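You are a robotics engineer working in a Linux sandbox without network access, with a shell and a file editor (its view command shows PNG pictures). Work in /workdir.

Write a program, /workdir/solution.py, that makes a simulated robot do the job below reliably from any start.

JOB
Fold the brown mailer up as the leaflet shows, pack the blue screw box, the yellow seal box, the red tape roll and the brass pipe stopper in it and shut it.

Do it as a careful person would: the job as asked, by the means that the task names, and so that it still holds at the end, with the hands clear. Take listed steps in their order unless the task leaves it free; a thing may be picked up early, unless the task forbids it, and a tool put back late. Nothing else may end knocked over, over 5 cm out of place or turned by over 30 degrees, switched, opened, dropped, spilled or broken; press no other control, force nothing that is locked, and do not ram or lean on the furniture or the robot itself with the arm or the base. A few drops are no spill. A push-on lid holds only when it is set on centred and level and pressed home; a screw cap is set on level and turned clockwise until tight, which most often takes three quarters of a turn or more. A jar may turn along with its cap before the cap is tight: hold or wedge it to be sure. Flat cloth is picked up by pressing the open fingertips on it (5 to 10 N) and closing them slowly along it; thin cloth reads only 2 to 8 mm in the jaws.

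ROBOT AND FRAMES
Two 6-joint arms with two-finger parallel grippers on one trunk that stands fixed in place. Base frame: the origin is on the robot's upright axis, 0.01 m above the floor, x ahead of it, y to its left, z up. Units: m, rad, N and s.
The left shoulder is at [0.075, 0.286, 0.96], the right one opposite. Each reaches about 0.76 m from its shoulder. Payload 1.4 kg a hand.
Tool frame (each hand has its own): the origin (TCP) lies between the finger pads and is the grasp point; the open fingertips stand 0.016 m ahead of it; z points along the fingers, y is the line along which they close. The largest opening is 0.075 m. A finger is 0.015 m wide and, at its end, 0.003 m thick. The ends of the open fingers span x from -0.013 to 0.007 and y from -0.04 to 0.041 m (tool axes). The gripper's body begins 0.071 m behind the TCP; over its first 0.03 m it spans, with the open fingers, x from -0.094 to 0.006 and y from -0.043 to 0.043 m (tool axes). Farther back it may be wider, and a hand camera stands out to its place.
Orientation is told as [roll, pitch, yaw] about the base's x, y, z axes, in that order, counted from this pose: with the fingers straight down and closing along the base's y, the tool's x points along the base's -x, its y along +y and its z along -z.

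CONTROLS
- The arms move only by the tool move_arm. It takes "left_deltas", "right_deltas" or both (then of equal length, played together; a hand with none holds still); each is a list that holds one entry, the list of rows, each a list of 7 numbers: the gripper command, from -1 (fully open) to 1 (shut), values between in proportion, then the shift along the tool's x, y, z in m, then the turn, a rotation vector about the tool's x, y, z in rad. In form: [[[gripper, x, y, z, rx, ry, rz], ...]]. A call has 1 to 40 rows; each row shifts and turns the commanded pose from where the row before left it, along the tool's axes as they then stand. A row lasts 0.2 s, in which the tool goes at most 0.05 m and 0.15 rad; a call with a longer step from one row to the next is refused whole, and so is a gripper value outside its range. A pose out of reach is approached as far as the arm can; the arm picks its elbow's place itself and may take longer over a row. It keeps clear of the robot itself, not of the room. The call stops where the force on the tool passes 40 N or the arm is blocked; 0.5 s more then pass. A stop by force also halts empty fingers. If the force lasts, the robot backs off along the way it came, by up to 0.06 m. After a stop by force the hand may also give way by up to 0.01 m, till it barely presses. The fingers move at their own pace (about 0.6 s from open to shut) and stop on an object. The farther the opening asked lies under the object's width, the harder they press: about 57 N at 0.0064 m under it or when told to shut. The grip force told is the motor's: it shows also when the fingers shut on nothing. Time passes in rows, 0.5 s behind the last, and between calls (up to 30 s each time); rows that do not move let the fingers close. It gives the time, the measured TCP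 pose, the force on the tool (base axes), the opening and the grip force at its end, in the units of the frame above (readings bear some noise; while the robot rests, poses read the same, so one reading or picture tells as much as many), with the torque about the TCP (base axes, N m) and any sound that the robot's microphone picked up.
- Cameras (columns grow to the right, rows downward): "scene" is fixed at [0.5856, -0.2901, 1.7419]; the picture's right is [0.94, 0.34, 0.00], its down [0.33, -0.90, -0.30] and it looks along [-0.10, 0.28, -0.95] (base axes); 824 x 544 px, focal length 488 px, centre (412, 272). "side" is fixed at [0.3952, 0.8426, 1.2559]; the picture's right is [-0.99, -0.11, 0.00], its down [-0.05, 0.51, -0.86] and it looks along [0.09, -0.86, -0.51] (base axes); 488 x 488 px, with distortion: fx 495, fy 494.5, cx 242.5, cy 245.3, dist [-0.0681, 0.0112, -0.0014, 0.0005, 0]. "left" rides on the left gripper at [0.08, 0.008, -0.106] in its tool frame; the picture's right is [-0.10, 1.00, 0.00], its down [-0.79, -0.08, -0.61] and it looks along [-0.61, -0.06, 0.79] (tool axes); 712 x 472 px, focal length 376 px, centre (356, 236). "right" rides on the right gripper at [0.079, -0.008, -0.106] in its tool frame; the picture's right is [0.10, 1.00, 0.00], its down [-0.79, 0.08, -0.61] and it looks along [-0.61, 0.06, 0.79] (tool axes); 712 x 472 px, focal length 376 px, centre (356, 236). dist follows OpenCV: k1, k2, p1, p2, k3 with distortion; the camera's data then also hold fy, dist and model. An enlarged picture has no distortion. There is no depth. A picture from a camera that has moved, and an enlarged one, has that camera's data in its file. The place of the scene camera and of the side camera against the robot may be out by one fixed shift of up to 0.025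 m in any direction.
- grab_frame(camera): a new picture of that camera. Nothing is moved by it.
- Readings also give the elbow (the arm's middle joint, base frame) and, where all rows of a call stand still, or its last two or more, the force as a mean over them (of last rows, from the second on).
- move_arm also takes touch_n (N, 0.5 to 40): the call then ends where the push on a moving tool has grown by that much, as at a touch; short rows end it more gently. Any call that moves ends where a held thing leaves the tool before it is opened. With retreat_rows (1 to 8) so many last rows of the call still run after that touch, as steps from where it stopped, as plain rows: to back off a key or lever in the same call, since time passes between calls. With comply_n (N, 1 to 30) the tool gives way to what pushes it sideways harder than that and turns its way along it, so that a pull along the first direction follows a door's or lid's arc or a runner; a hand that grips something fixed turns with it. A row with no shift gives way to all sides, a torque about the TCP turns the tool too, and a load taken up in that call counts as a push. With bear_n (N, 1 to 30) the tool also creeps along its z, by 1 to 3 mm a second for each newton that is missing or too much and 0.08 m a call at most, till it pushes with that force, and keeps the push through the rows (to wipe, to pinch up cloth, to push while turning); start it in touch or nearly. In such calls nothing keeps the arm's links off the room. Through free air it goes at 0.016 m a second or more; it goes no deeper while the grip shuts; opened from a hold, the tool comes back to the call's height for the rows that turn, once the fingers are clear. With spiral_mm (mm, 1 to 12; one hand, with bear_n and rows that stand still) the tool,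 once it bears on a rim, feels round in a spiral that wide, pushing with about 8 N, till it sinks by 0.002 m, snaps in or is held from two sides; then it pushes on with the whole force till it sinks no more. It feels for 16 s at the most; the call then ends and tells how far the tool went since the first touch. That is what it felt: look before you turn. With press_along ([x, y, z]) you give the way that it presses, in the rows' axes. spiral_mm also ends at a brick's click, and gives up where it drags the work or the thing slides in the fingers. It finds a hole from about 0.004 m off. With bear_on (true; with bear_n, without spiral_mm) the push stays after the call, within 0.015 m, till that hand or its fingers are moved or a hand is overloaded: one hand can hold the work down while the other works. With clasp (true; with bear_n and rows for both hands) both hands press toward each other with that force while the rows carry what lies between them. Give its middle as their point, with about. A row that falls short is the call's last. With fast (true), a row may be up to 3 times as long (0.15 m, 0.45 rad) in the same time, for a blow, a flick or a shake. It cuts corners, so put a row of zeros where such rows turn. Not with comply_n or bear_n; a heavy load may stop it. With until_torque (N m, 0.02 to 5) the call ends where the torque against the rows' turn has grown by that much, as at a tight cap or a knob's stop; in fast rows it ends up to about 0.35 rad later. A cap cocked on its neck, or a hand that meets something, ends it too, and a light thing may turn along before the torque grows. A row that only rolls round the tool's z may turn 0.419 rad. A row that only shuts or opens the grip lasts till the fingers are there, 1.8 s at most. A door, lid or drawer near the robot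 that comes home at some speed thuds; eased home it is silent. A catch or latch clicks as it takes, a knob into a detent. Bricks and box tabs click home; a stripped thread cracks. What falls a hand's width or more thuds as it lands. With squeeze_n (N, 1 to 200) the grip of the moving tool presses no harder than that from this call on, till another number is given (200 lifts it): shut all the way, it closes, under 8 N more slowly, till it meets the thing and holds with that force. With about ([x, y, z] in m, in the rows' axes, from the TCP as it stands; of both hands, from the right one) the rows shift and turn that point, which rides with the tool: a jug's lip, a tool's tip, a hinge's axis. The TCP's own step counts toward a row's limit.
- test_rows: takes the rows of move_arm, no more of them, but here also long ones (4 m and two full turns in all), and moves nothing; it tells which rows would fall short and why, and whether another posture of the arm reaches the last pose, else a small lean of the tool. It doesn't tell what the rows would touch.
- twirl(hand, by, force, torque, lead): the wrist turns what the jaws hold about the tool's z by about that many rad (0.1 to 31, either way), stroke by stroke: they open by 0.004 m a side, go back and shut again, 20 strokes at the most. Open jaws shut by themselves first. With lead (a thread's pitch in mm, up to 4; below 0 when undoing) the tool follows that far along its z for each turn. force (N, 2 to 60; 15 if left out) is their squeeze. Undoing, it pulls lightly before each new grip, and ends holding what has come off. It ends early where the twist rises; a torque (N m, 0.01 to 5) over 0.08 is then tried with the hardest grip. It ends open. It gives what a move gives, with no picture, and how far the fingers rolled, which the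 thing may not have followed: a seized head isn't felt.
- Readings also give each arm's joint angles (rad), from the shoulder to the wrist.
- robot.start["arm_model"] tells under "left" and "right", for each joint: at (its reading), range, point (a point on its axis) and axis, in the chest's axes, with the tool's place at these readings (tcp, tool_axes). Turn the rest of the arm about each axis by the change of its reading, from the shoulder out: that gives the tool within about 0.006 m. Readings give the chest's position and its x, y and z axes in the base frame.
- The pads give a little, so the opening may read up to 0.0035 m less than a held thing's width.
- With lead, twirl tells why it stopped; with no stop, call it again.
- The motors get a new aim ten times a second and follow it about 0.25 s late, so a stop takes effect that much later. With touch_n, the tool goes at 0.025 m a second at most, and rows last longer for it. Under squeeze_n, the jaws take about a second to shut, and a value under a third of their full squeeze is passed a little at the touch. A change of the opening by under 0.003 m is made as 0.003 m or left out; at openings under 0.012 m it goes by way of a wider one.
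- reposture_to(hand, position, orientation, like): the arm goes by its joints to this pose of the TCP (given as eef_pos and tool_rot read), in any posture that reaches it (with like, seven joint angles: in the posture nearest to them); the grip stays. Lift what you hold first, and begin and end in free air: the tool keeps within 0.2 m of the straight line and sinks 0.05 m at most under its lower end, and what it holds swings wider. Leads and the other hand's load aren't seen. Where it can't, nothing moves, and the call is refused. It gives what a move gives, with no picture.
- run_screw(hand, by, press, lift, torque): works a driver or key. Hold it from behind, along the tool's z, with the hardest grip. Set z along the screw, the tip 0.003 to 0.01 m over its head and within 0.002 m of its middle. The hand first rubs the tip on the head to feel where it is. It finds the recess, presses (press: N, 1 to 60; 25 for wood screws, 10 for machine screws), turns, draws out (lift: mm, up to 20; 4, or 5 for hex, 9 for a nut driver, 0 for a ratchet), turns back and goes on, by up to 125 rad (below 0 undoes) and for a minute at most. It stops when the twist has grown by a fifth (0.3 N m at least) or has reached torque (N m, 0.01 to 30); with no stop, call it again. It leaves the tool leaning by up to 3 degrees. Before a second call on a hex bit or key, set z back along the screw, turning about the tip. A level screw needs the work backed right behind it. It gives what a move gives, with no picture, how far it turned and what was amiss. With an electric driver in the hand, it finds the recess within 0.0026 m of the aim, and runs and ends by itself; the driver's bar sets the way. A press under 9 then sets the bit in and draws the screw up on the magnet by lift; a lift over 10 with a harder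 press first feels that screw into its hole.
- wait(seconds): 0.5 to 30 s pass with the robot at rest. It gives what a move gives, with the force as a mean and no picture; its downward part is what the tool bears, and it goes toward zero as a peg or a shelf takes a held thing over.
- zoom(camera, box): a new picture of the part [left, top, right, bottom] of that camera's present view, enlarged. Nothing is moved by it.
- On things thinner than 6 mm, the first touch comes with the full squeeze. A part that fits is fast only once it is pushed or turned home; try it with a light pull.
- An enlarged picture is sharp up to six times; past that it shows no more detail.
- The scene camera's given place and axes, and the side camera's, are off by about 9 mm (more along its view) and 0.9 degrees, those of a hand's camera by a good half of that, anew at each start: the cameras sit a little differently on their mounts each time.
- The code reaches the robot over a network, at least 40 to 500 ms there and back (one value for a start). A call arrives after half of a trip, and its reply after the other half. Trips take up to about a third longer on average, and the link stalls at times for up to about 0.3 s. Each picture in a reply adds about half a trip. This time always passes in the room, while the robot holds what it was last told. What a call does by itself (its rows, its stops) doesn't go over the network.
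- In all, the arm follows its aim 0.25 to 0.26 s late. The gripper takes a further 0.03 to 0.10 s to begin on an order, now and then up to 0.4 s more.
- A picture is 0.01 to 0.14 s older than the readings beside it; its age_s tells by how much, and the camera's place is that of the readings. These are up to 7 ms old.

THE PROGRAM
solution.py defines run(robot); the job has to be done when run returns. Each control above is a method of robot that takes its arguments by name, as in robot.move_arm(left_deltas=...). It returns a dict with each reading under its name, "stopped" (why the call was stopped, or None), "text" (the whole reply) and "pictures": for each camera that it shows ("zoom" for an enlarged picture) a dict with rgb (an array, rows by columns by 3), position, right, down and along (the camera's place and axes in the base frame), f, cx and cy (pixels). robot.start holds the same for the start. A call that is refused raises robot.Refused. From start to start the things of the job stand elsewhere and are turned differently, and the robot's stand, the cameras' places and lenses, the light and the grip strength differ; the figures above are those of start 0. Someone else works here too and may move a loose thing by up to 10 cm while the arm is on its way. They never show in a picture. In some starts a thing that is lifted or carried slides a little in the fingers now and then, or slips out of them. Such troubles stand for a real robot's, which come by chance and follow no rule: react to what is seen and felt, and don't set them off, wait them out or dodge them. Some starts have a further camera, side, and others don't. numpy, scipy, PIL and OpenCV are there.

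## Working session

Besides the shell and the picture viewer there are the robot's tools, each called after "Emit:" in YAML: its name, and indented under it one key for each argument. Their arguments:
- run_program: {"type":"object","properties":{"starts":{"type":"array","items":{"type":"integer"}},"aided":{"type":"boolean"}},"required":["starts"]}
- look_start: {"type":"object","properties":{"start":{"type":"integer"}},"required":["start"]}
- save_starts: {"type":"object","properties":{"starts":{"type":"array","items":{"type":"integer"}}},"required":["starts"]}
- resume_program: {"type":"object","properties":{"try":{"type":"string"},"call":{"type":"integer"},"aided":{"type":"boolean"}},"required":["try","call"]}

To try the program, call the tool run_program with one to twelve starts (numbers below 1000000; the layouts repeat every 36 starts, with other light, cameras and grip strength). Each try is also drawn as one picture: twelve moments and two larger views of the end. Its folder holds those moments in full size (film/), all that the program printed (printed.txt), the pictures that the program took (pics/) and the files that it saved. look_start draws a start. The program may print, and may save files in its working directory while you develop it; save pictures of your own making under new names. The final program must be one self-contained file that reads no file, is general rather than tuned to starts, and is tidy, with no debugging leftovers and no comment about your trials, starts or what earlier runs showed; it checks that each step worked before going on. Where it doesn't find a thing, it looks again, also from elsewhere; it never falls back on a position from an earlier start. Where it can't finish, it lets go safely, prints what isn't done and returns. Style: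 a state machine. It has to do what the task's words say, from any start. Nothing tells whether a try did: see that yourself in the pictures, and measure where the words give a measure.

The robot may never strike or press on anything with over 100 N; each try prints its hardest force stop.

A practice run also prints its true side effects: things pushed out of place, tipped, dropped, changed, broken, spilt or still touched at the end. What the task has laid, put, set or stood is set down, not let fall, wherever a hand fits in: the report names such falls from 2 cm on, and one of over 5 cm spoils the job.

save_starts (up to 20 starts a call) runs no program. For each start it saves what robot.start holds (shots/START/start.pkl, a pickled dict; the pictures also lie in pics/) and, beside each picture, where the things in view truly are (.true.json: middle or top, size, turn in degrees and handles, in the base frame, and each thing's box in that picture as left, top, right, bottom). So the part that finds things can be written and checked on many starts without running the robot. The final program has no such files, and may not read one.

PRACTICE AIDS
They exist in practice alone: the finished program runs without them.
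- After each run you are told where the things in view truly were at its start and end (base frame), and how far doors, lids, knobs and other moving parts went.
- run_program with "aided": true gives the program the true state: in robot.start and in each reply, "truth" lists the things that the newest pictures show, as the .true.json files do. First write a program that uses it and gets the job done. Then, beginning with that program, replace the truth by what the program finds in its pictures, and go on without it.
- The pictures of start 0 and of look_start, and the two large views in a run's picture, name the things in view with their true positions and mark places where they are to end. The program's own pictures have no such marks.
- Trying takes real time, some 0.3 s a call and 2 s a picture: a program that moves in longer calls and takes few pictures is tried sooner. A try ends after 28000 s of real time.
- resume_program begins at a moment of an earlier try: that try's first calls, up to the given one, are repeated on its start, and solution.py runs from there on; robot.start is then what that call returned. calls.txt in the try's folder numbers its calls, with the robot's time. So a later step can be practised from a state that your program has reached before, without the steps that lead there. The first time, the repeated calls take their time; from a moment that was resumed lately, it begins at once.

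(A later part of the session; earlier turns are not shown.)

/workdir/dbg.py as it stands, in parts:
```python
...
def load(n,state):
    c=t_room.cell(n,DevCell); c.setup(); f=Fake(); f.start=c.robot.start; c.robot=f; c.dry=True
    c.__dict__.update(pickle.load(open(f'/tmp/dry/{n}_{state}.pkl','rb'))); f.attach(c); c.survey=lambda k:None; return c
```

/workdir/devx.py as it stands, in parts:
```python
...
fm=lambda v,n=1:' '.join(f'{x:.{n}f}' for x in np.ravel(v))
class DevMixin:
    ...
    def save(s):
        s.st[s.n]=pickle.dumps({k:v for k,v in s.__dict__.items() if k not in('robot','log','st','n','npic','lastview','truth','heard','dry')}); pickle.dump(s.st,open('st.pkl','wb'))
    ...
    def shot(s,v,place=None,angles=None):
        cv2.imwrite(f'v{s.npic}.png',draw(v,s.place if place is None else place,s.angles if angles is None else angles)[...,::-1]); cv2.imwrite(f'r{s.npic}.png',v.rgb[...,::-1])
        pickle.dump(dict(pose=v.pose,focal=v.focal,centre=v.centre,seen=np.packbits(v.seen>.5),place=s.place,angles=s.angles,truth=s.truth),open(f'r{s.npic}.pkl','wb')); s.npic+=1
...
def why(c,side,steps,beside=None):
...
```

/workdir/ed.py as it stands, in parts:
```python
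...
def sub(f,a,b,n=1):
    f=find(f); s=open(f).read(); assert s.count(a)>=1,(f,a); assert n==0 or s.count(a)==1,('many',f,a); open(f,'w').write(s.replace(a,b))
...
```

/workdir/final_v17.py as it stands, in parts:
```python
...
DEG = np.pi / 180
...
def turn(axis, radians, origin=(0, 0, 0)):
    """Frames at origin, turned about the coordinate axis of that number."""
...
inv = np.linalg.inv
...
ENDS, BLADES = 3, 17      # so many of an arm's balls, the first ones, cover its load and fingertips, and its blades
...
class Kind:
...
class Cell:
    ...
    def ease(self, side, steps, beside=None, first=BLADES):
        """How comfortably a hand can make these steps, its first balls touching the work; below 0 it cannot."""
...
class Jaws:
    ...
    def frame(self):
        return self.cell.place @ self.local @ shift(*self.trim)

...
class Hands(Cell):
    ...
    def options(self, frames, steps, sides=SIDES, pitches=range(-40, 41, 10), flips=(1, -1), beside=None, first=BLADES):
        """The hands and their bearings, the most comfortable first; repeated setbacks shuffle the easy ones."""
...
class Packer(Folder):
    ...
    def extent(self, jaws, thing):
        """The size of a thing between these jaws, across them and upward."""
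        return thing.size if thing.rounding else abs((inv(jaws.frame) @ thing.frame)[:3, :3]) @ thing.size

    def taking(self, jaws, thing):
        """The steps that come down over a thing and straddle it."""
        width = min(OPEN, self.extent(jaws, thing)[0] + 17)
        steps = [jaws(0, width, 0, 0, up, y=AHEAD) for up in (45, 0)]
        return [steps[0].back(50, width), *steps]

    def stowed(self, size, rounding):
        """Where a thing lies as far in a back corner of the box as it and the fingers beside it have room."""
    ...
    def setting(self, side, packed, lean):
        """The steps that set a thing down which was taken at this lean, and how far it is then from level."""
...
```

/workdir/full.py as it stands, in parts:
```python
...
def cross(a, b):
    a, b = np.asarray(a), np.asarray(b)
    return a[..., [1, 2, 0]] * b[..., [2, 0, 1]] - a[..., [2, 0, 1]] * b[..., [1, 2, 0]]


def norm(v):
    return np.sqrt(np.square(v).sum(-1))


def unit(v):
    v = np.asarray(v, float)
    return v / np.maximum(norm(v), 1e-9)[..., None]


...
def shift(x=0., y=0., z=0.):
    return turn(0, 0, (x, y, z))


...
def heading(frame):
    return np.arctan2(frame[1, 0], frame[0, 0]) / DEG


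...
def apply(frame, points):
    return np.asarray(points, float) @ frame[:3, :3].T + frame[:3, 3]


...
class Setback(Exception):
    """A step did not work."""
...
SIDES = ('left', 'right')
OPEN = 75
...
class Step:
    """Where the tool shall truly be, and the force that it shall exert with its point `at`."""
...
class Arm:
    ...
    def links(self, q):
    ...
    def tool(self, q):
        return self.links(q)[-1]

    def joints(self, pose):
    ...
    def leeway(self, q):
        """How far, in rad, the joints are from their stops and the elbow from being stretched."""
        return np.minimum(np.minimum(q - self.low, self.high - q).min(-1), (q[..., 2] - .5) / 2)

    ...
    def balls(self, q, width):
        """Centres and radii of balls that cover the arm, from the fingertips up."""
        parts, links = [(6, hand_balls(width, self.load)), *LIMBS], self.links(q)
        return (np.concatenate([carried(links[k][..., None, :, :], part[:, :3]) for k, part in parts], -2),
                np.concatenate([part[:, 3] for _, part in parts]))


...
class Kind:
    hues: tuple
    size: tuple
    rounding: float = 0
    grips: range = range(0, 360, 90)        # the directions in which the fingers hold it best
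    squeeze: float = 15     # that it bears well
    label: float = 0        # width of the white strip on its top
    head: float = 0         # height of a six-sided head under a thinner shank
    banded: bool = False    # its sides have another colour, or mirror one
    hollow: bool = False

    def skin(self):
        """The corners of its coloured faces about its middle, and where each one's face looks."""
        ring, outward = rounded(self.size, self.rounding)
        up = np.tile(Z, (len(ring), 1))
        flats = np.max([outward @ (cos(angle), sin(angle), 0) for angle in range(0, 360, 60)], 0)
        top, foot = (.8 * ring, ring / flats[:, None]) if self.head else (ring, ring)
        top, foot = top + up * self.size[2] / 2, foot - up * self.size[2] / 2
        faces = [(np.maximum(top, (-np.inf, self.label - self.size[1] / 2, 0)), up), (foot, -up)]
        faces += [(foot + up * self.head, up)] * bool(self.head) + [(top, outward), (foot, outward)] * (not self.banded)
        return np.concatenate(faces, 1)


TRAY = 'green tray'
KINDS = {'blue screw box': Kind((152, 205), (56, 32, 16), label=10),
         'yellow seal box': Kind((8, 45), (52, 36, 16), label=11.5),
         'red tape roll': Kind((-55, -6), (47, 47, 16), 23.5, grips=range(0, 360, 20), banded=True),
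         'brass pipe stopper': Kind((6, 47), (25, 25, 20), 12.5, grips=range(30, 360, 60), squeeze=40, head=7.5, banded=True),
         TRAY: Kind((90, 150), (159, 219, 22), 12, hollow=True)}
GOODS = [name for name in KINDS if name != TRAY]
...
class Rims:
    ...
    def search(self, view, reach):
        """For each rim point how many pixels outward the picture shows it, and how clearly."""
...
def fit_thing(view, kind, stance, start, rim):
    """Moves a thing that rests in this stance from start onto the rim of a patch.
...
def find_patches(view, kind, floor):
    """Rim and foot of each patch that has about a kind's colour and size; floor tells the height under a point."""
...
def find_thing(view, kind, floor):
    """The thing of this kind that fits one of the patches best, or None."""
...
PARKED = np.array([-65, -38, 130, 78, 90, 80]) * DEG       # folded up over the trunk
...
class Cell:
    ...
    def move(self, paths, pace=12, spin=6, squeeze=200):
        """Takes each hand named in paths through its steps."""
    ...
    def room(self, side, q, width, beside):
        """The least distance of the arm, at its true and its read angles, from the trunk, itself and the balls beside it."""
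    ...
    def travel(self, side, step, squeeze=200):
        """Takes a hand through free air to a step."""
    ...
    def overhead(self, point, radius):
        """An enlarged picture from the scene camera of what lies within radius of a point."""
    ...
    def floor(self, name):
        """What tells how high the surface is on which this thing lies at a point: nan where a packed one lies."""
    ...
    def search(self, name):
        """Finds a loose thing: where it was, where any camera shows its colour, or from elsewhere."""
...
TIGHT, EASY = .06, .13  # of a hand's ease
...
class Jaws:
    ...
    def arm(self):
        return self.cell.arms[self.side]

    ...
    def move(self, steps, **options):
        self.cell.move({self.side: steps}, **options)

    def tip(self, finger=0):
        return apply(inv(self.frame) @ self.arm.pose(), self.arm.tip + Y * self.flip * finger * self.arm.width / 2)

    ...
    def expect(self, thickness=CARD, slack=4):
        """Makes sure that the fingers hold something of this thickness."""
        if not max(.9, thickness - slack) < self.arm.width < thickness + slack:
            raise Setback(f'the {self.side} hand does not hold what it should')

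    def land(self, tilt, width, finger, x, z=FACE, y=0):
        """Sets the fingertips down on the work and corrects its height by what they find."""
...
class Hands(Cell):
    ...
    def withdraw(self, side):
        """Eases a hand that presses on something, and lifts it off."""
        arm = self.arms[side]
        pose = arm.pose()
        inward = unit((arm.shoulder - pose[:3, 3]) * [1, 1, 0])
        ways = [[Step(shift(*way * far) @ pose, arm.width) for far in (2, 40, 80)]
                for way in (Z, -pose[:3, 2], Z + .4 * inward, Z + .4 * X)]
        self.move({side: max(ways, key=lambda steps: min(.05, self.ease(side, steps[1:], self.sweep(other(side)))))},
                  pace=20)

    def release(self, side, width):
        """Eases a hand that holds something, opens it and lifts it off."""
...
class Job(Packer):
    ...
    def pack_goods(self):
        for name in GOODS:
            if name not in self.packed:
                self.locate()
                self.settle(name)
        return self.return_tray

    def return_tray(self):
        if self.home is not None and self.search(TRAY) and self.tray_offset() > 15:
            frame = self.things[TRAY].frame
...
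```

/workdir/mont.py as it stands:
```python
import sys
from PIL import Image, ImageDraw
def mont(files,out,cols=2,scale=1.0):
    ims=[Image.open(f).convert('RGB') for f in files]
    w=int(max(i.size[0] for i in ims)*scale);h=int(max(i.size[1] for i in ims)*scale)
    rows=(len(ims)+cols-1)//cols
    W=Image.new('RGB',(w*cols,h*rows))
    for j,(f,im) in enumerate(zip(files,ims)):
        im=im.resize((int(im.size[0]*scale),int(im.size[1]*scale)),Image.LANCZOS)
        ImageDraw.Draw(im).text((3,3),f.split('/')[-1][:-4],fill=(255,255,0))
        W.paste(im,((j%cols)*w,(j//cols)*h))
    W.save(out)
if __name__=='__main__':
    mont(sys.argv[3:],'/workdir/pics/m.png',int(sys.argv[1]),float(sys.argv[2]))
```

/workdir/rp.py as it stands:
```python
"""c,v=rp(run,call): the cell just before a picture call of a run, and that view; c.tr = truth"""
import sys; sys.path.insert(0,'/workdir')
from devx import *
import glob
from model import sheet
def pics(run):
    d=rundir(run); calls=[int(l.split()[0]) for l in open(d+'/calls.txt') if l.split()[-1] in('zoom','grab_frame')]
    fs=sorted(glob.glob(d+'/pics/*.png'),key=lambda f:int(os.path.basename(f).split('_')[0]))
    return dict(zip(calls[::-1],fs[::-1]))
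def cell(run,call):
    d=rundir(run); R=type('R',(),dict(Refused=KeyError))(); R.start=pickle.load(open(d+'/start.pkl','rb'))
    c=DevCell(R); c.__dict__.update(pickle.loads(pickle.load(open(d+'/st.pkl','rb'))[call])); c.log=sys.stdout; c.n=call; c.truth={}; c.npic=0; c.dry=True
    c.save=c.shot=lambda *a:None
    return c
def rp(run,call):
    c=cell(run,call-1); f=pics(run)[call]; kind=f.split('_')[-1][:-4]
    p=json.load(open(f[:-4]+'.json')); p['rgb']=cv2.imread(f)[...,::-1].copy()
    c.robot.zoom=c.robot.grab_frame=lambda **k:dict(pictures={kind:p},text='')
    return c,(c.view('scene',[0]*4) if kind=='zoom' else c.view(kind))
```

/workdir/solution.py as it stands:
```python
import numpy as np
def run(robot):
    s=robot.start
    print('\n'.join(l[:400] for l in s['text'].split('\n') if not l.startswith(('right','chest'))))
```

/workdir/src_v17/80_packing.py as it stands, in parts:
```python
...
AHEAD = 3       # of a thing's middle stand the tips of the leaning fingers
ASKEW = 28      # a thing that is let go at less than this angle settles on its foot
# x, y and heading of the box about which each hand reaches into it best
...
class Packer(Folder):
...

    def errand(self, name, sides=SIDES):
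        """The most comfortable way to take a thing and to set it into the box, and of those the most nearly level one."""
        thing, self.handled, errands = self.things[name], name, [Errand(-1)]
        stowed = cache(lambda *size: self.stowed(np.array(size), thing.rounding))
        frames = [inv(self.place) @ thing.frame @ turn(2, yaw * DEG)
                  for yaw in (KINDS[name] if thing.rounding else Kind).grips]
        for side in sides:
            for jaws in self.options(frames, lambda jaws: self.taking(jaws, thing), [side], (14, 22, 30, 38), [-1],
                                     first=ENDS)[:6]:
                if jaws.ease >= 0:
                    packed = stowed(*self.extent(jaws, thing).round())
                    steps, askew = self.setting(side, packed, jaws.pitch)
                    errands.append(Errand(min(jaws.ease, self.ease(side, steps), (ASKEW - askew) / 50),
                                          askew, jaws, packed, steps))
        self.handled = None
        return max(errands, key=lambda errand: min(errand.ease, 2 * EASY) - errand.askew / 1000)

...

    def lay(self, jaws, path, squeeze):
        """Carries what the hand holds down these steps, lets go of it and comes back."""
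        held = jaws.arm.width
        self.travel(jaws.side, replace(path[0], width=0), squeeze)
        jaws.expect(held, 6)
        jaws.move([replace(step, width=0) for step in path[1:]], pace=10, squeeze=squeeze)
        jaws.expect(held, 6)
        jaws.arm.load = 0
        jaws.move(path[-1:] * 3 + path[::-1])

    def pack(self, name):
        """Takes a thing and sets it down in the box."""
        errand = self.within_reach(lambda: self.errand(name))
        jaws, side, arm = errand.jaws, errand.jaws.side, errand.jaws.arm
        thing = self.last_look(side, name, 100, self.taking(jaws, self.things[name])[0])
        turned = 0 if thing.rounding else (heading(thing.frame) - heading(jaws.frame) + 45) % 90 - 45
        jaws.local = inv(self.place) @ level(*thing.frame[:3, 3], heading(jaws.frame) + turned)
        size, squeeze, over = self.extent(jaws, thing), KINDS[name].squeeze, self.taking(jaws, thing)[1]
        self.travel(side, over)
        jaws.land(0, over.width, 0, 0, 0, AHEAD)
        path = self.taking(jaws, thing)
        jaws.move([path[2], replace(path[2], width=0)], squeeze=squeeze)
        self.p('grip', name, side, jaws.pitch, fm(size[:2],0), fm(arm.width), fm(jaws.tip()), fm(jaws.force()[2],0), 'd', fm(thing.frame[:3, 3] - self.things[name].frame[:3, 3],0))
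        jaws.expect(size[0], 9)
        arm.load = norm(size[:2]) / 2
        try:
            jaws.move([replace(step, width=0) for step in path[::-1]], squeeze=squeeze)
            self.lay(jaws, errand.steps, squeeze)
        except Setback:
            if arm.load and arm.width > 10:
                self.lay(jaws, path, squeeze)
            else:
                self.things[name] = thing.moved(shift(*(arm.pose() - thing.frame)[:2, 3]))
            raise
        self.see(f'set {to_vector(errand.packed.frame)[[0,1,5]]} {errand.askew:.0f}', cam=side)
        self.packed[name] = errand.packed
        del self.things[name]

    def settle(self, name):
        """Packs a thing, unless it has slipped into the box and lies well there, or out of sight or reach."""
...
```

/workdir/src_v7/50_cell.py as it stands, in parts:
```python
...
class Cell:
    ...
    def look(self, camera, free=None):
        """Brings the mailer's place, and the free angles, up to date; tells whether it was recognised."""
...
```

Emit:
resume_program:
  try: "147_start1012"
  call: 444

```text
start 1012: the program ran to its end; ended at 1363 s after 0 calls; force stops 0; side effects: order tray was pushed out of place; order screws is still touched; picture: runs/150_start1012/film.png
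truly, at the start (base frame, m): brown mailer middle [0.328, 0.239, 0.76], turned -35.0 degrees; blue screw box middle [0.665, 0.048, 0.77], turned -95.0 degrees; brown mailer inside top [0.33, 0.242, 0.761], turned -35.0 degrees; yellow seal box middle [0.731, 0.101, 0.77], turned -95.0 degrees; red tape roll middle [0.611, 0.122, 0.77], turned -99.0 degrees; brass pipe stopper middle [0.592, 0.05, 0.772], turned -99.0 degrees; brown mailer left outer wall middle [0.225, 0.311, 0.76], turned to -0.0 degrees (shut 90.0, open 0.0); brown mailer back wall middle [0.38, 0.311, 0.76], turned to -0.0 degrees (shut 90.0, open 0.0); brown mailer front wall middle [0.277, 0.166, 0.76], turned to 0.0 degrees (shut 90.0, open 0.0); brown mailer left back ear middle [0.285, 0.377, 0.76], turned to 0.0 degrees (shut 90.0, open 0.0); brown mailer left front ear middle [0.184, 0.234, 0.76], turned to -0.0 degrees (shut 90.0, open 0.0); brown mailer left wall top middle [0.196, 0.332, 0.76], turned to 0.0 degrees (shut 90.0, open 0.0); brown mailer left inner wall middle [0.167, 0.353, 0.76], turned to 0.0 degrees (shut 90.0, open 0.0); brown mailer right outer wall middle [0.431, 0.166, 0.76], turned to -0.0 degrees (shut 90.0, open 0.0); brown mailer right back ear middle [0.473, 0.244, 0.76], turned to 0.0 degrees (shut 90.0, open 0.0); brown mailer lid middle [0.43, 0.383, 0.76], turned to -0.0 degrees (shut 90.0, open 0.0)
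truly, at the end (base frame, m): brown mailer middle [0.344, 0.264, 0.76], turned -40.0 degrees; blue screw box middle [0.542, 0.098, 0.828], turned -113.0 degrees; brown mailer inside top [0.346, 0.267, 0.761], turned -40.0 degrees; yellow seal box middle [0.597, 0.119, 0.77], turned -111.0 degrees; red tape roll middle [0.487, 0.173, 0.77], turned -115.0 degrees; brass pipe stopper middle [0.449, 0.109, 0.772], turned -116.0 degrees; green order tray middle [0.528, 0.115, 0.769], turned -116.0 degrees; brown mailer right lid wing middle [0.463, 0.24, 0.88], turned to -1.4 degrees (shut 90.0, open 0.0); brown mailer right wall top middle [0.413, 0.206, 0.825], turned to 89.1 degrees (shut 90.0, open 0.0); brown mailer right outer wall middle [0.416, 0.204, 0.793], turned to 89.6 degrees (shut 90.0, open 0.0); brown mailer right back ear middle [0.433, 0.23, 0.791], turned to 89.6 degrees (shut 90.0, open 0.0); brown mailer right inner wall middle [0.41, 0.208, 0.793], turned to 90.3 degrees (shut 90.0, open 0.0); brown mailer right front ear middle [0.393, 0.182, 0.791], turned to 89.5 degrees (shut 90.0, open 0.0); brown mailer lid middle [0.381, 0.308, 0.88], turned to -0.8 degrees (shut 90.0, open 0.0); brown mailer back wall middle [0.38, 0.307, 0.792], turned to 89.7 degrees (shut 90.0, open 0.0); brown mailer front wall middle [0.308, 0.221, 0.792], turned to 90.8 degrees (shut 90.0, open 0.0)
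truly, parts that move: brown mailer left outer wall turns from 90 (shut) to 0 (open) degrees: -0 at the start, -0.1 to 90.5 on the way, 89.6 at the end; brown mailer back wall turns from 90 (shut) to 0 (open) degrees: -0 at the start, -0.1 to 91.4 on the way, 89.7 at the end; brown mailer front wall turns from 90 (shut) to 0 (open) degrees: 0 at the start, 0 to 148.2 on the way, 90.8 at the end; brown mailer left back ear turns from 90 (shut) to 0 (open) degrees: 0 at the start, 0 to 166.5 on the way, 89.5 at the end; brown mailer left front ear turns from 90 (shut) to 0 (open) degrees: -0 at the start, -27.8 to 159.4 on the way, 89.5 at the end; brown mailer left wall top turns from 90 (shut) to 0 (open) degrees: 0 at the start, -2.9 to 91.2 on the way, 90.1 at the end; brown mailer left inner wall turns from 90 (shut) to 0 (open) degrees: 0 at the start, 0 to 138.8 on the way, 89.3 at the end; brown mailer right outer wall turns from 90 (shut) to 0 (open) degrees: -0 at the start, -0.1 to 90.5 on the way, 89.6 at the end
t: 1362.6
left_eef_pos: [0.5515, 0.1082, 0.8442]
left_tool_rot: [0.092, -0.677, -1.976]
left_ft_force: [2.8, -0.6, -1.6]
left_wrist_torque: [-0.04, -0.12, 0.0]
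left_width: 0.0313
left_grasp_force: 15.1
left_joint angles: [0.237, 1.241, 0.0, 0.454, 1.464, 0.888, -1.712]
left_elbow: [0.3221, 0.2371, 1.0462]
left hand out of reach, approached as far as the arm can: row 10 (row 10: joint 4 at its end (1 is at the shoulder); short by 0.009 m and 0.0 rad)
left joints allow a turn about the tool's z of: [0.349, 0.0]
```

```bash
cd /workdir && cp final_v17.py solution.py
cat runs/1[0-4]*/log.txt 2>/dev/null | grep '^grip' | awk '{print $2,$7,$9}' | sort | awk '{k=$1" "$2; a[k]=a[k]" "$3} END{for(k in a) print k":"a[k]}' | cut -c1-330
grep -n "withdraw" src/*.py | cut -c1-120
python3 - <<'F'
from rp import *
c=cell(149,399); name='blue screw box'; th=c.things[name]; c.handled=name
frames=[inv(c.place)@th.frame@turn(2,y*DEG) for y in Kind.grips]
for j in c.options(frames,lambda j:c.taking(j,th),['left'],(14,22,30,38),[-1],first=ENDS)[:7]:
    p=c.stowed(c.extent(j,th).round(),0); st,ask=c.setting('left',p,j.pitch)
    print(j.pitch,c.extent(j,th)[:2],f'{j.ease:.2f}',why(c,'left',c.taking(j,th))[:62],'|',f"{c.ease('left',st):.2f}",why(c,'left',st)[:60])
F
```

```text
blue 32: 31.0 31.2 31.3 31.3 31.3 31.3 31.3 31.3 31.3 31.3 31.4 31.4 31.4 31.4 31.4 31.4 31.4 31.4 31.4 31.4 31.5 31.5 31.5 31.5 31.5 31.5 31.5 31.5 31.6 31.6 31.6
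brass 25: 23.9 23.9 23.9 24.0 24.0 24.0 24.0 24.0 24.0 24.0 24.1 24.1 24.1 24.1 24.1 24.1 24.1 24.2 24.2 24.2 24.2 24.3 24.4 24.4 27.4 27.5 27.5 27.7 27.7 27.7 27.8 27.8 27.8
blue 56: 55.1 55.2 55.4
yellow 52: 50.8 50.8 50.9 51.0 51.0
red 47: 45.1 45.2 45.2 45.3 45.4 45.4 45.4 45.5 45.5 45.5 46.1 46.2 46.2 46.7 46.7 46.8 46.8 47.0 47.1 47.1 47.3 47.3 47.3 47.3 47.4 47.4 47.4 47.4 47.5 47.5 47.6 47.7
yellow 36: 35.0 35.0 35.0 35.0 35.0 35.0 35.0 35.1 35.1 35.1 35.1 35.1 35.1 35.1 35.2 35.2 35.2 35.2 35.2 35.2 35.2 35.2 35.3 35.4 35.4 35.4 35.6
src/60_hands.py:197:    def withdraw(self, side):
src/60_hands.py:211:        self.withdraw(side)
src/60_hands.py:373:            self.withdraw(side)
src/70_folding.py:130:        self.withdraw(other(jaws.side))
src/70_folding.py:441:        self.withdraw(jaws.side)
src/70_folding.py:451:        self.withdraw(jaws.side)
30 [32. 56.] 0.23 lee 0.39(J4+@0) trunk 79 oth 79 clut 22 card 47:rlw/24@0 q 57  | 0.14 lee 0.40(J3+@3) trunk 20 oth 20 clut 125 card 4:l/21@3 q -8 
38 [32. 56.] 0.26 lee 0.43(J4+@0) trunk 79 oth 79 clut 18 card 32:T/53@2 q 56 51 | 0.14 lee 0.40(J3+@3) trunk 20 oth 20 clut 124 card 4:l/21@3 q -8 
22 [32. 56.] 0.17 lee 0.32(J4+@0) trunk 76 oth 76 clut 25 card 60:rlw/53@1 q 60  | 0.14 lee 0.40(J3+@3) trunk 20 oth 20 clut 126 card 4:l/22@2 q -8 
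14 [32. 56.] 0.05 lee 0.09(J1s@0o) trunk 71 oth 71 clut 24 card 57:rlw/53@1 q 67 | 0.14 lee 0.41(J3+@3) trunk 20 oth 20 clut 127 card 4:l/21@2 q -8 
14 [56. 32.] 0.04 lee 0.45(J1s@0o) trunk 77 oth 77 clut 1 card 63:row/53@2 q 56  | 0.11 lee 0.43(J3+@3) trunk 24 oth 24 clut 102 card 2:l/22@2 q -5 
22 [56. 32.] 0.02 lee 0.79(J1s@1o) trunk 89 oth 89 clut 0 card 45:row/53@2 q 43  | 0.11 lee 0.42(J3+@3) trunk 24 oth 24 clut 102 card 2:l/22@3 q -5 
30 [56. 32.] 0.00 lee 1.02(J1s@1o) trunk 96 oth 96 clut 0 card 30:row/53@2 q 35  | 0.11 lee 0.42(J3+@3) trunk 24 oth 24 clut 101 card 2:l/21@3 q -5 
```

```bash
cd /workdir && python3 - <<'F'
from rp import *
for n in (403,406):
    c=cell(149,n); a=c.arms['left']; print(a.read[:3,3],a.read[:3,2]*100,a.joints(a.read)/DEG, c.things['blue screw box'].frame[:3,3],heading(c.things['blue screw box'].frame))
R=shift(551.5,108.2,844.2); R[:3,:3]=Rotation.from_euler('xyz',[.092,-.677,-1.976]).as_matrix()*[-1,1,-1]
print(R[:3,2]*100,a.joints(R)/DEG)
F
sed -n 120,132p src/70_folding.py; sed -n 432,452p src/70_folding.py
```

```text
[533.4 103.1 788.4] [ -3.1 -63.8 -76.9] [ 14.7  57.4  66.   46.9  51.3 -75.5] [534.9  95.4 762.5] -96.14835975246632
[537.7 134.  863.2] [ -3.8 -63.3 -77.3] [ 11.1  53.4  55.9  64.5  51.1 -80.4] [534.9  95.4 762.5] -96.14835975246632
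[-16.1 -61.  -77.6] [ 13.6  71.5  25.2  84.3  50.9 -98.1]
        jaws = self.choose([crease(name, self.angles)], steps, self.presser, pitches=down * np.arange(60, 121, 10))
        self.press(*jaws.partners)
        self.take(jaws, steps(jaws)[:5])
        jaws.move(steps(jaws)[5:13])
        self.dwell()
        self.see('swung')
        jaws.expect()
        jaws.move(steps(jaws)[13:])
        self.angles.update({name: rest, 'front wall': 87})
        self.recognise(self.view(jaws.side), {name: range(40, 104, 4)})
        self.withdraw(other(jaws.side))

    def by_ear(self, jaws, angle, grip=0, push=0):
        lower(slice(7, 9), lag)
        self.see('in', (0, 0, 90), 130)
        if beside:
            off = beside[0].pose @ inv(clamp.sweeping('left wing', 170).pose)
            self.free_wing(clamp, lambda step: self.lowered(step.moved(off), TUCKED))
            self.see('off', (0, 0, 90), 130)
        lower(slice(9, None), lag)
        self.see('lower', (0, 0, 90), 130)
        self.angles.update({'lid': 88, 'tuck': 90, 'left wing': self.angles['right wing']})
        self.withdraw(jaws.side)

    def press_lid(self):
        """Presses the lid down; tells whether it has come level with the walls."""
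        jaws = self.choose([shift(0, -30, span('back wall'))], self.pressing, pitches=range(-30, 31, 15))
        self.travel(jaws.side, self.pressing(jaws)[0])
        jaws.move([jaws(0, 60, 0, 0, -1, (0, -push)) for push in (0, 14)], pace=6)
        self.dwell(10)
        home = jaws.tip()[2] < 1.5
        self.see(f'home {jaws.tip()} {jaws.force()}')
        self.withdraw(jaws.side)
        return home
```

```bash
cd /workdir && python3 - <<'F'
from ed import *
sub('60','''    def withdraw(self, side):
        """Eases a hand that presses on something, and lifts it off."""''','''    def withdraw(self, side, squeeze=200):
        """Eases a hand that presses on something, and lifts it off with what it carries."""''')
sub('60','''        ways = [[Step(shift(*way * far) @ pose, arm.width) for far in (2, 40, 80)]''','''        ways = [[Step(shift(*way * far) @ pose, 0 if arm.load else arm.width) for far in (2, 40, 80)]''')
sub('60','''                  pace=20)

    def release''','''                  pace=20, squeeze=squeeze)

    def release''')
sub('80','''    def errand(self, name, sides=SIDES):
        """The most comfortable way to take a thing and to set it into the box, and of those the most nearly level one."""
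''','''    def errand(self, name, sides=SIDES):
        """The most comfortable way to take a thing and to set it into the box, and of those the most nearly level one."""
        def comfort(errand):
            taking = errand.jaws.ease if errand.ease >= 0 else 0
            return min(errand.ease, 2 * EASY) + min(taking, 2 * EASY) / 4 - errand.askew / 1000
''')
sub('80','''        return max(errands, key=lambda errand: min(errand.ease, 2 * EASY) - errand.askew / 1000)''','''        return max(errands, key=comfort)''')
sub('80','''    def lay(self, jaws, path, squeeze):''','''    def straddle(self, jaws, thing, kind):
        """Sets the open fingers down on both sides of a thing, centred on it by a close look."""
        over = self.taking(jaws, thing)[1]
        self.travel(jaws.side, over)
        jaws.move([jaws(0, over.width, 0, 0, CLEAR, y=AHEAD)])
        view = self.view(jaws.side)
        fits = [fit_thing(view, kind, np.eye(4), thing.frame, rim)
                for rim, _ in find_patches(view, kind, lambda point: thing.frame[2, 3])]
        _, score, seen = max(fits, key=lambda fit: fit[1], default=(0, 0, thing))
        beside, ahead, _ = apply(inv(jaws.frame), seen.frame[:3, 3]) - jaws.tip()
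        self.p('close', self.n, fm(score,2), fm([beside, ahead]), 'lag', fm(jaws.tip()[0])); self.shot(view)
        if score > .55 and abs(beside) < 14 and abs(ahead) < 20:
            jaws.trim[0] += beside
            jaws.move([jaws(0, over.width, 0, 0, CLEAR, y=AHEAD)])
        jaws.land(0, over.width, 0, 0, 0, AHEAD)
        self.see('landed', cam=jaws.side)

    def lay(self, jaws, path, squeeze):''')
sub('80','''        size, squeeze, over = self.extent(jaws, thing), KINDS[name].squeeze, self.taking(jaws, thing)[1]
        self.travel(side, over)
        jaws.land(0, over.width, 0, 0, 0, AHEAD)
        path = self.taking(jaws, thing)
        jaws.move([path[2], replace(path[2], width=0)], squeeze=squeeze)
''','''        self.straddle(jaws, thing, KINDS[name])
        size, squeeze, path = self.extent(jaws, thing), KINDS[name].squeeze, self.taking(jaws, thing)[1:]
        jaws.move([path[1], replace(path[1], width=0)], squeeze=squeeze)
''')
sub('80','''        jaws.expect(size[0], 9)
''','''        jaws.expect(size[0] + KINDS[name].spare - 5, 5)       # any wider, and the tray's rim is in the grip too
''')
sub('80','''            jaws.move([replace(step, width=0) for step in path[::-1]], squeeze=squeeze)
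            self.lay''','''            jaws.move([jaws(0, 0, 0, 0, up, y=AHEAD) for up in (0, CLEAR)], squeeze=squeeze)
            self.withdraw(side, squeeze)
            self.lay''')
sub('80','''ASKEW = 28 ''','''CLEAR = 28      # at this height the fingertips are above the goods and the rim of the tray
ASKEW = 28 ''')
sub('35','''    label: float = 0 ''','''    spare: float = 1.3      # by this much at most it is wider in the jaws than its size
    label: float = 0 ''')
sub('35','''         'brass pipe stopper': Kind((6, 47), (25, 25, 20), 12.5, grips=range(30, 360, 60), squeeze=40, head=7.5, banded=True),''','''         'brass pipe stopper': Kind((6, 47), (25, 25, 20), 12.5, grips=range(30, 360, 60), squeeze=40, spare=4,
                                    head=7.5, banded=True),''')
sub('90','''                self.settle(name)
        return self.return_tray
''','''                self.settle(name)
                return self.pack_goods
        self.check_tray()
        return self.return_tray
''')
open('src/80_packing.py','a').write('''
    def check_tray(self):
        """Makes sure that none of the goods has stayed on the tray."""
        if self.search(TRAY):
            tray = self.things[TRAY]
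            view = self.overhead(tray.frame[:3, 3], 170)
            for name in GOODS:
                if (thing := find_thing(view, KINDS[name], self.floor(name))) and tray.beside(thing.frame[:3, 3]) < 0:
                    self.things[name] = thing
                    del self.packed[name]
                    raise Setback(f'the {name} is still on the tray')
''')
F
tail -25 src/80_packing.py | head -16; grep -n "self.p(\|self.see(" build.py
python3 - <<'F'
import pickle,glob,numpy as np
P=[]
for f in sorted(glob.glob('/workdir/shots/*/start.pkl'),key=lambda f:int(f.split('/')[-2])):
    s=pickle.load(open(f,'rb')); P.append([int(f.split('/')[-2]),*np.array(s['pictures']['scene']['position'])*1000])
import json
for f in sorted(glob.glob('/workdir/runs/1[24][79]_start10*/pics/000_scene.json')):
    P.append([int(f.split('/')[3].split('start')[1]),*np.array(json.load(open(f))['position'])*1000])
P=np.array(P); np.save('/workdir/cams.npy',P); print(len(P),P.min(0).round(),P.max(0).round())
print(P[np.argsort(P[:,1])[:24]].round().astype(int).tolist())
F
```

```text
    def settle(self, name):
        """Packs a thing, unless it has slipped into the box and lies well there, or out of sight or reach."""
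        seen, thing = self.search(name), self.things.get(name)
        if thing and self.inside(thing.frame[:3, 3]):
            packed = thing.moved(inv(self.place))
            if not seen or box_distance(packed.outline()[:, :2], *STOWAGE).max() < 5 or self.errand(name).ease < TIGHT:
                self.packed[name] = packed
                del self.things[name]
                return
        if not seen:
            raise Setback(f'the {name} is not to be seen')
        self.pack(name)


    def check_tray(self):
140 [   0.  -75. -489. 1354.] [1019.  930.  788. 2194.]
[[1010, -75, 591, 1431], [5, -16, -79, 2194], [218, -14, -307, 2150], [22, 8, -332, 2093], [217, 21, 18, 1445], [1004, 29, 20, 1450], [13, 37, 7, 1455], [229, 37, 13, 1456], [245, 38, -12, 1457], [258, 38, 12, 1457], [1006, 42, -6, 1459], [6, 93, -215, 1758], [240, 98, 718, 1569], [18, 99, -181, 1777], [1009, 111, -412, 2090], [4, 148, -272, 2145], [221, 152, -25, 1882], [237, 154, -179, 2050], [148, 155, -149, 1814], [11, 156, -280, 2109], [208, 162, -62, 1827], [35, 167, -133, 1799], [253, 168, -67, 1737], [219, 171, -203, 2161]]
```

```bash
cd /workdir && python3 - <<'F'
s=open('src/80_packing.py').read().replace('\n\n\n    def check_tray','\n\n    def check_tray'); open('src/80_packing.py','w').write(s)
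F
cat build.py; cat > parks.py <<'F'
from rp import *
c=cell(149,399); P=np.load('cams.npy')
area=np.array(list(product(range(240,601,40),range(-120,361,40),[770])),float)
def hid(ce,r,eye):
    d=unit(area-eye); v=ce-eye
    return (norm(cross(v[...,:,None,:],d))<r[:,None]).any(-2)
if __name__=='__main__':
    H={}
    for side,a in c.arms.items():
        ce,r=a.balls(PARKED,OPEN); print(side,(ce-r[:,None]).min(0),(ce+r[:,None]).max(0))
        H[side]=np.array([hid(ce,r,p[1:]).mean() for p in P])
    tot=H['left']+H['right']
    for k in np.argsort(-tot)[:14]: print(P[k].astype(int),fm([H['left'][k],H['right'][k]],2))
F
python3 build.py && python3 parks.py
```

```text
import glob,sys,re
s='\n\n'.join(open(f).read().strip('\n')+'\n' for f in sorted(glob.glob('/workdir/src/*.py')))
open('/workdir/full.py','w').write(s)
if 'final' in sys.argv:
    s=re.sub(r'^ *(self\.p\(|self\.see\(|view\.score).*\n','',s,flags=re.M)
    compile(s,'solution.py','exec'); open('/workdir/solution.py','w').write(s)
left [-42.2 128.8 960. ] [ 246.2  514.1 1262.6]
right [ -42.2 -514.1  960. ] [ 246.2 -128.8 1262.6]
[1010  -75  590 1431] 0.80 0.00
[ 240   98  718 1569] 0.05 0.00
[ 184  179  783 1575] 0.04 0.00
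[ 226  254  665 1574] 0.01 0.00
[   4  148 -272 2145] 0.00 0.00
[   5  -16  -79 2193] 0.00 0.00
[   2  386  -12 1799] 0.00 0.00
[   0  585 -290 1741] 0.00 0.00
[   8  737  432 1697] 0.00 0.00
[   9  223 -368 2100] 0.00 0.00
[  10  269 -196 2084] 0.00 0.00
[  11  156 -280 2108] 0.00 0.00
[  12  489 -190 1745] 0.00 0.00
[  13   37    6 1454] 0.00 0.00
```

```bash
cd /workdir && cat > parks2.py <<'F'
from parks import *
a=c.arms['left']; rng=np.random.default_rng(0)
Q=np.array(list(product(range(-140,171,15),range(-80,1,10),range(90,171,10),range(-20,81,20),[90],[-80,0,80])))*DEG
ce,r=a.balls(Q,OPEN)
lo,hi=(ce-r[:,None]).min(1),(ce+r[:,None]).max(1)
ok=(lo[:,0]>-200)&(hi[:,0]<250)&(lo[:,1]>20)&(hi[:,1]<520)&(lo[:,2]>915)&(a.leeway(Q)>.13)&(abs(a.joints(a.tool(Q))-Q).max(1)<.01)
wr=a.links(Q)[5][:,:3,3]-a.shoulder; ok&=norm(wr[:,:2])>100
Q=Q[ok]; Q=np.array([q for q in Q if c.room('left',(q[None],q[None]),OPEN,None)>20]); print(len(Q))
eyes=np.array([(-75,590,1431),(-100,500,1400),(0,680,1400),(-50,600,1350),(-120,400,1431),(0,640,1500)])
H=np.array([[hid(*a.balls(q,OPEN),e).mean() for e in eyes] for q in Q])
print('now',[round(hid(*a.balls(PARKED,OPEN),e).mean(),2) for e in eyes])
for k in np.argsort(H.mean(1))[:8]: print((Q[k]/DEG).round(),fm(H[k],2),a.tool(Q[k])[:3,3].round(),fm(a.tool(Q[k])[:3,2]))
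for j in range(6): k=H[:,j].argmin(); print(j,(Q[k]/DEG).round(),fm(H[k],2))
for q0 in range(-140,171,20):
    q=PARKED.copy(); q[0]=q0*DEG; ce,r=a.balls(q,OPEN); print(q0,fm([hid(ce,r,e).mean() for e in eyes],2),(ce-r[:,None]).min(0)[:2].round(),(ce+r[:,None]).max(0)[:2].round(),fm(c.room('left',(q[None],q[None]),OPEN,None)))
F
python3 parks2.py
```

```text
493
now [np.float64(0.8), np.float64(0.73), np.float64(0.52), np.float64(0.73), np.float64(0.8), np.float64(0.42)]
[-125.  -30.   90.  -20.   90.  -80.] 0.11 0.23 0.01 0.08 0.38 0.02 [-108.  464. 1542.] -0.4 0.5 0.8
[ 55. -60. 160. -20.  90.  80.] 0.10 0.25 0.00 0.05 0.43 0.02 [ 186.   45. 1143.] 0.6 -0.8 0.2
[ 55. -60. 150.   0.  90.  80.] 0.08 0.28 0.00 0.02 0.48 0.01 [ 183.   49. 1144.] 0.6 -0.8 -0.0
[ 55. -60. 160.   0.  90.  80.] 0.11 0.25 0.00 0.05 0.45 0.03 [ 184.   47. 1059.] 0.6 -0.8 -0.2
[ 55. -60. 150. -20.  90.  80.] 0.08 0.29 0.00 0.02 0.50 0.01 [ 176.   58. 1227.] 0.5 -0.8 0.3
[ 55. -60. 150.  20.  90.  80.] 0.09 0.28 0.00 0.02 0.51 0.02 [ 173.   63. 1063.] 0.5 -0.8 -0.3
[-125.  -60.  160.   20.   90.  -80.] 0.12 0.25 0.03 0.08 0.40 0.05 [-117.  478.  982.] -0.5 0.7 -0.5
[ 55. -60. 150.  20.  90.   0.] 0.09 0.28 0.00 0.04 0.51 0.02 [ 202.   98. 1028.] 0.5 -0.8 -0.3
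0 [ 55. -40. 100.  20.  90.  80.] 0.04 0.52 0.00 0.00 0.59 0.00
1 [-50. -30.  90.  80.  90.   0.] 0.25 0.19 0.22 0.07 0.28 0.55
2 [-110.  -40.  120.   80.   90.  -80.] 0.27 0.90 0.00 0.17 0.89 0.01
3 [ 55. -50. 120.  20.  90.  80.] 0.06 0.42 0.00 0.00 0.63 0.00
4 [130. -40. 100.  20.  90.  80.] 0.47 0.40 0.42 0.50 0.20 0.48
5 [-95. -40. 140.  80.  90. -80.] 0.29 0.63 0.02 0.33 0.72 0.00
-140 0.18 0.33 0.03 0.15 0.58 0.07 [-126.  166.] [211. 490.] 78.0
-120 0.16 0.52 0.05 0.15 0.78 0.03 [-76. 135.] [173. 506.] 78.0
-100 0.42 0.85 0.07 0.48 0.88 0.04 [-18. 118.] [195. 530.] 78.0
-80 0.70 0.83 0.35 0.82 0.84 0.22 [ -7. 118.] [231. 530.] 78.0
-60 0.82 0.68 0.58 0.71 0.78 0.48 [-53. 135.] [249. 506.] 78.0
-40 0.61 0.59 0.55 0.51 0.78 0.59 [-91. 166.] [247. 461.] 78.0
-20 0.45 0.48 0.38 0.41 0.76 0.58 [-116.  188.] [281. 408.] 78.1
0 0.35 0.48 0.25 0.33 0.65 0.39 [-125.  145.] [293. 363.] 78.0
20 0.25 0.46 0.16 0.23 0.53 0.20 [-116.  118.] [281. 391.] 78.0
40 0.19 0.32 0.08 0.14 0.62 0.11 [-91. 110.] [246. 434.] 78.0
60 0.12 0.52 0.02 0.06 0.78 0.05 [-53.  94.] [196. 465.] 78.0
80 0.35 0.87 0.00 0.30 0.88 0.00 [-75.  70.] [138. 482.] 75.4
100 0.61 0.82 0.18 0.55 0.85 0.15 [-111.   70.] [127. 482.] 33.3
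120 0.63 0.73 0.32 0.52 0.84 0.35 [-129.   94.] [173. 465.] 54.0
140 0.53 0.62 0.34 0.46 0.85 0.43 [-127.  139.] [211. 434.] 78.0
160 0.42 0.54 0.25 0.39 0.82 0.37 [-161.  192.] [236. 412.] 78.0
```

```bash
cd /workdir && python3 mont.py 2 0.8 runs/147_start1010/pics/000_scene.png runs/147_start1010/pics/004_scene.png
```

```text
Traceback (most recent call last):
  File "/workdir/mont.py", line 14, in <module>
    mont(sys.argv[3:],'/workdir/pics/m.png',int(sys.argv[1]),float(sys.argv[2]))
    ~~~~^^^^^^^^^^^^^^^^^^^^^^^^^^^^^^^^^^^^^^^^^^^^^^^^^^^^^^^^^^^^^^^^^^^^^^^^
  File "/workdir/mont.py", line 4, in mont
    ims=[Image.open(f).convert('RGB') for f in files]
         ~~~~~~~~~~^^^
FileNotFoundError: [Errno 2] No such file or directory: 'runs/147_start1010/pics/004_scene.png'
```

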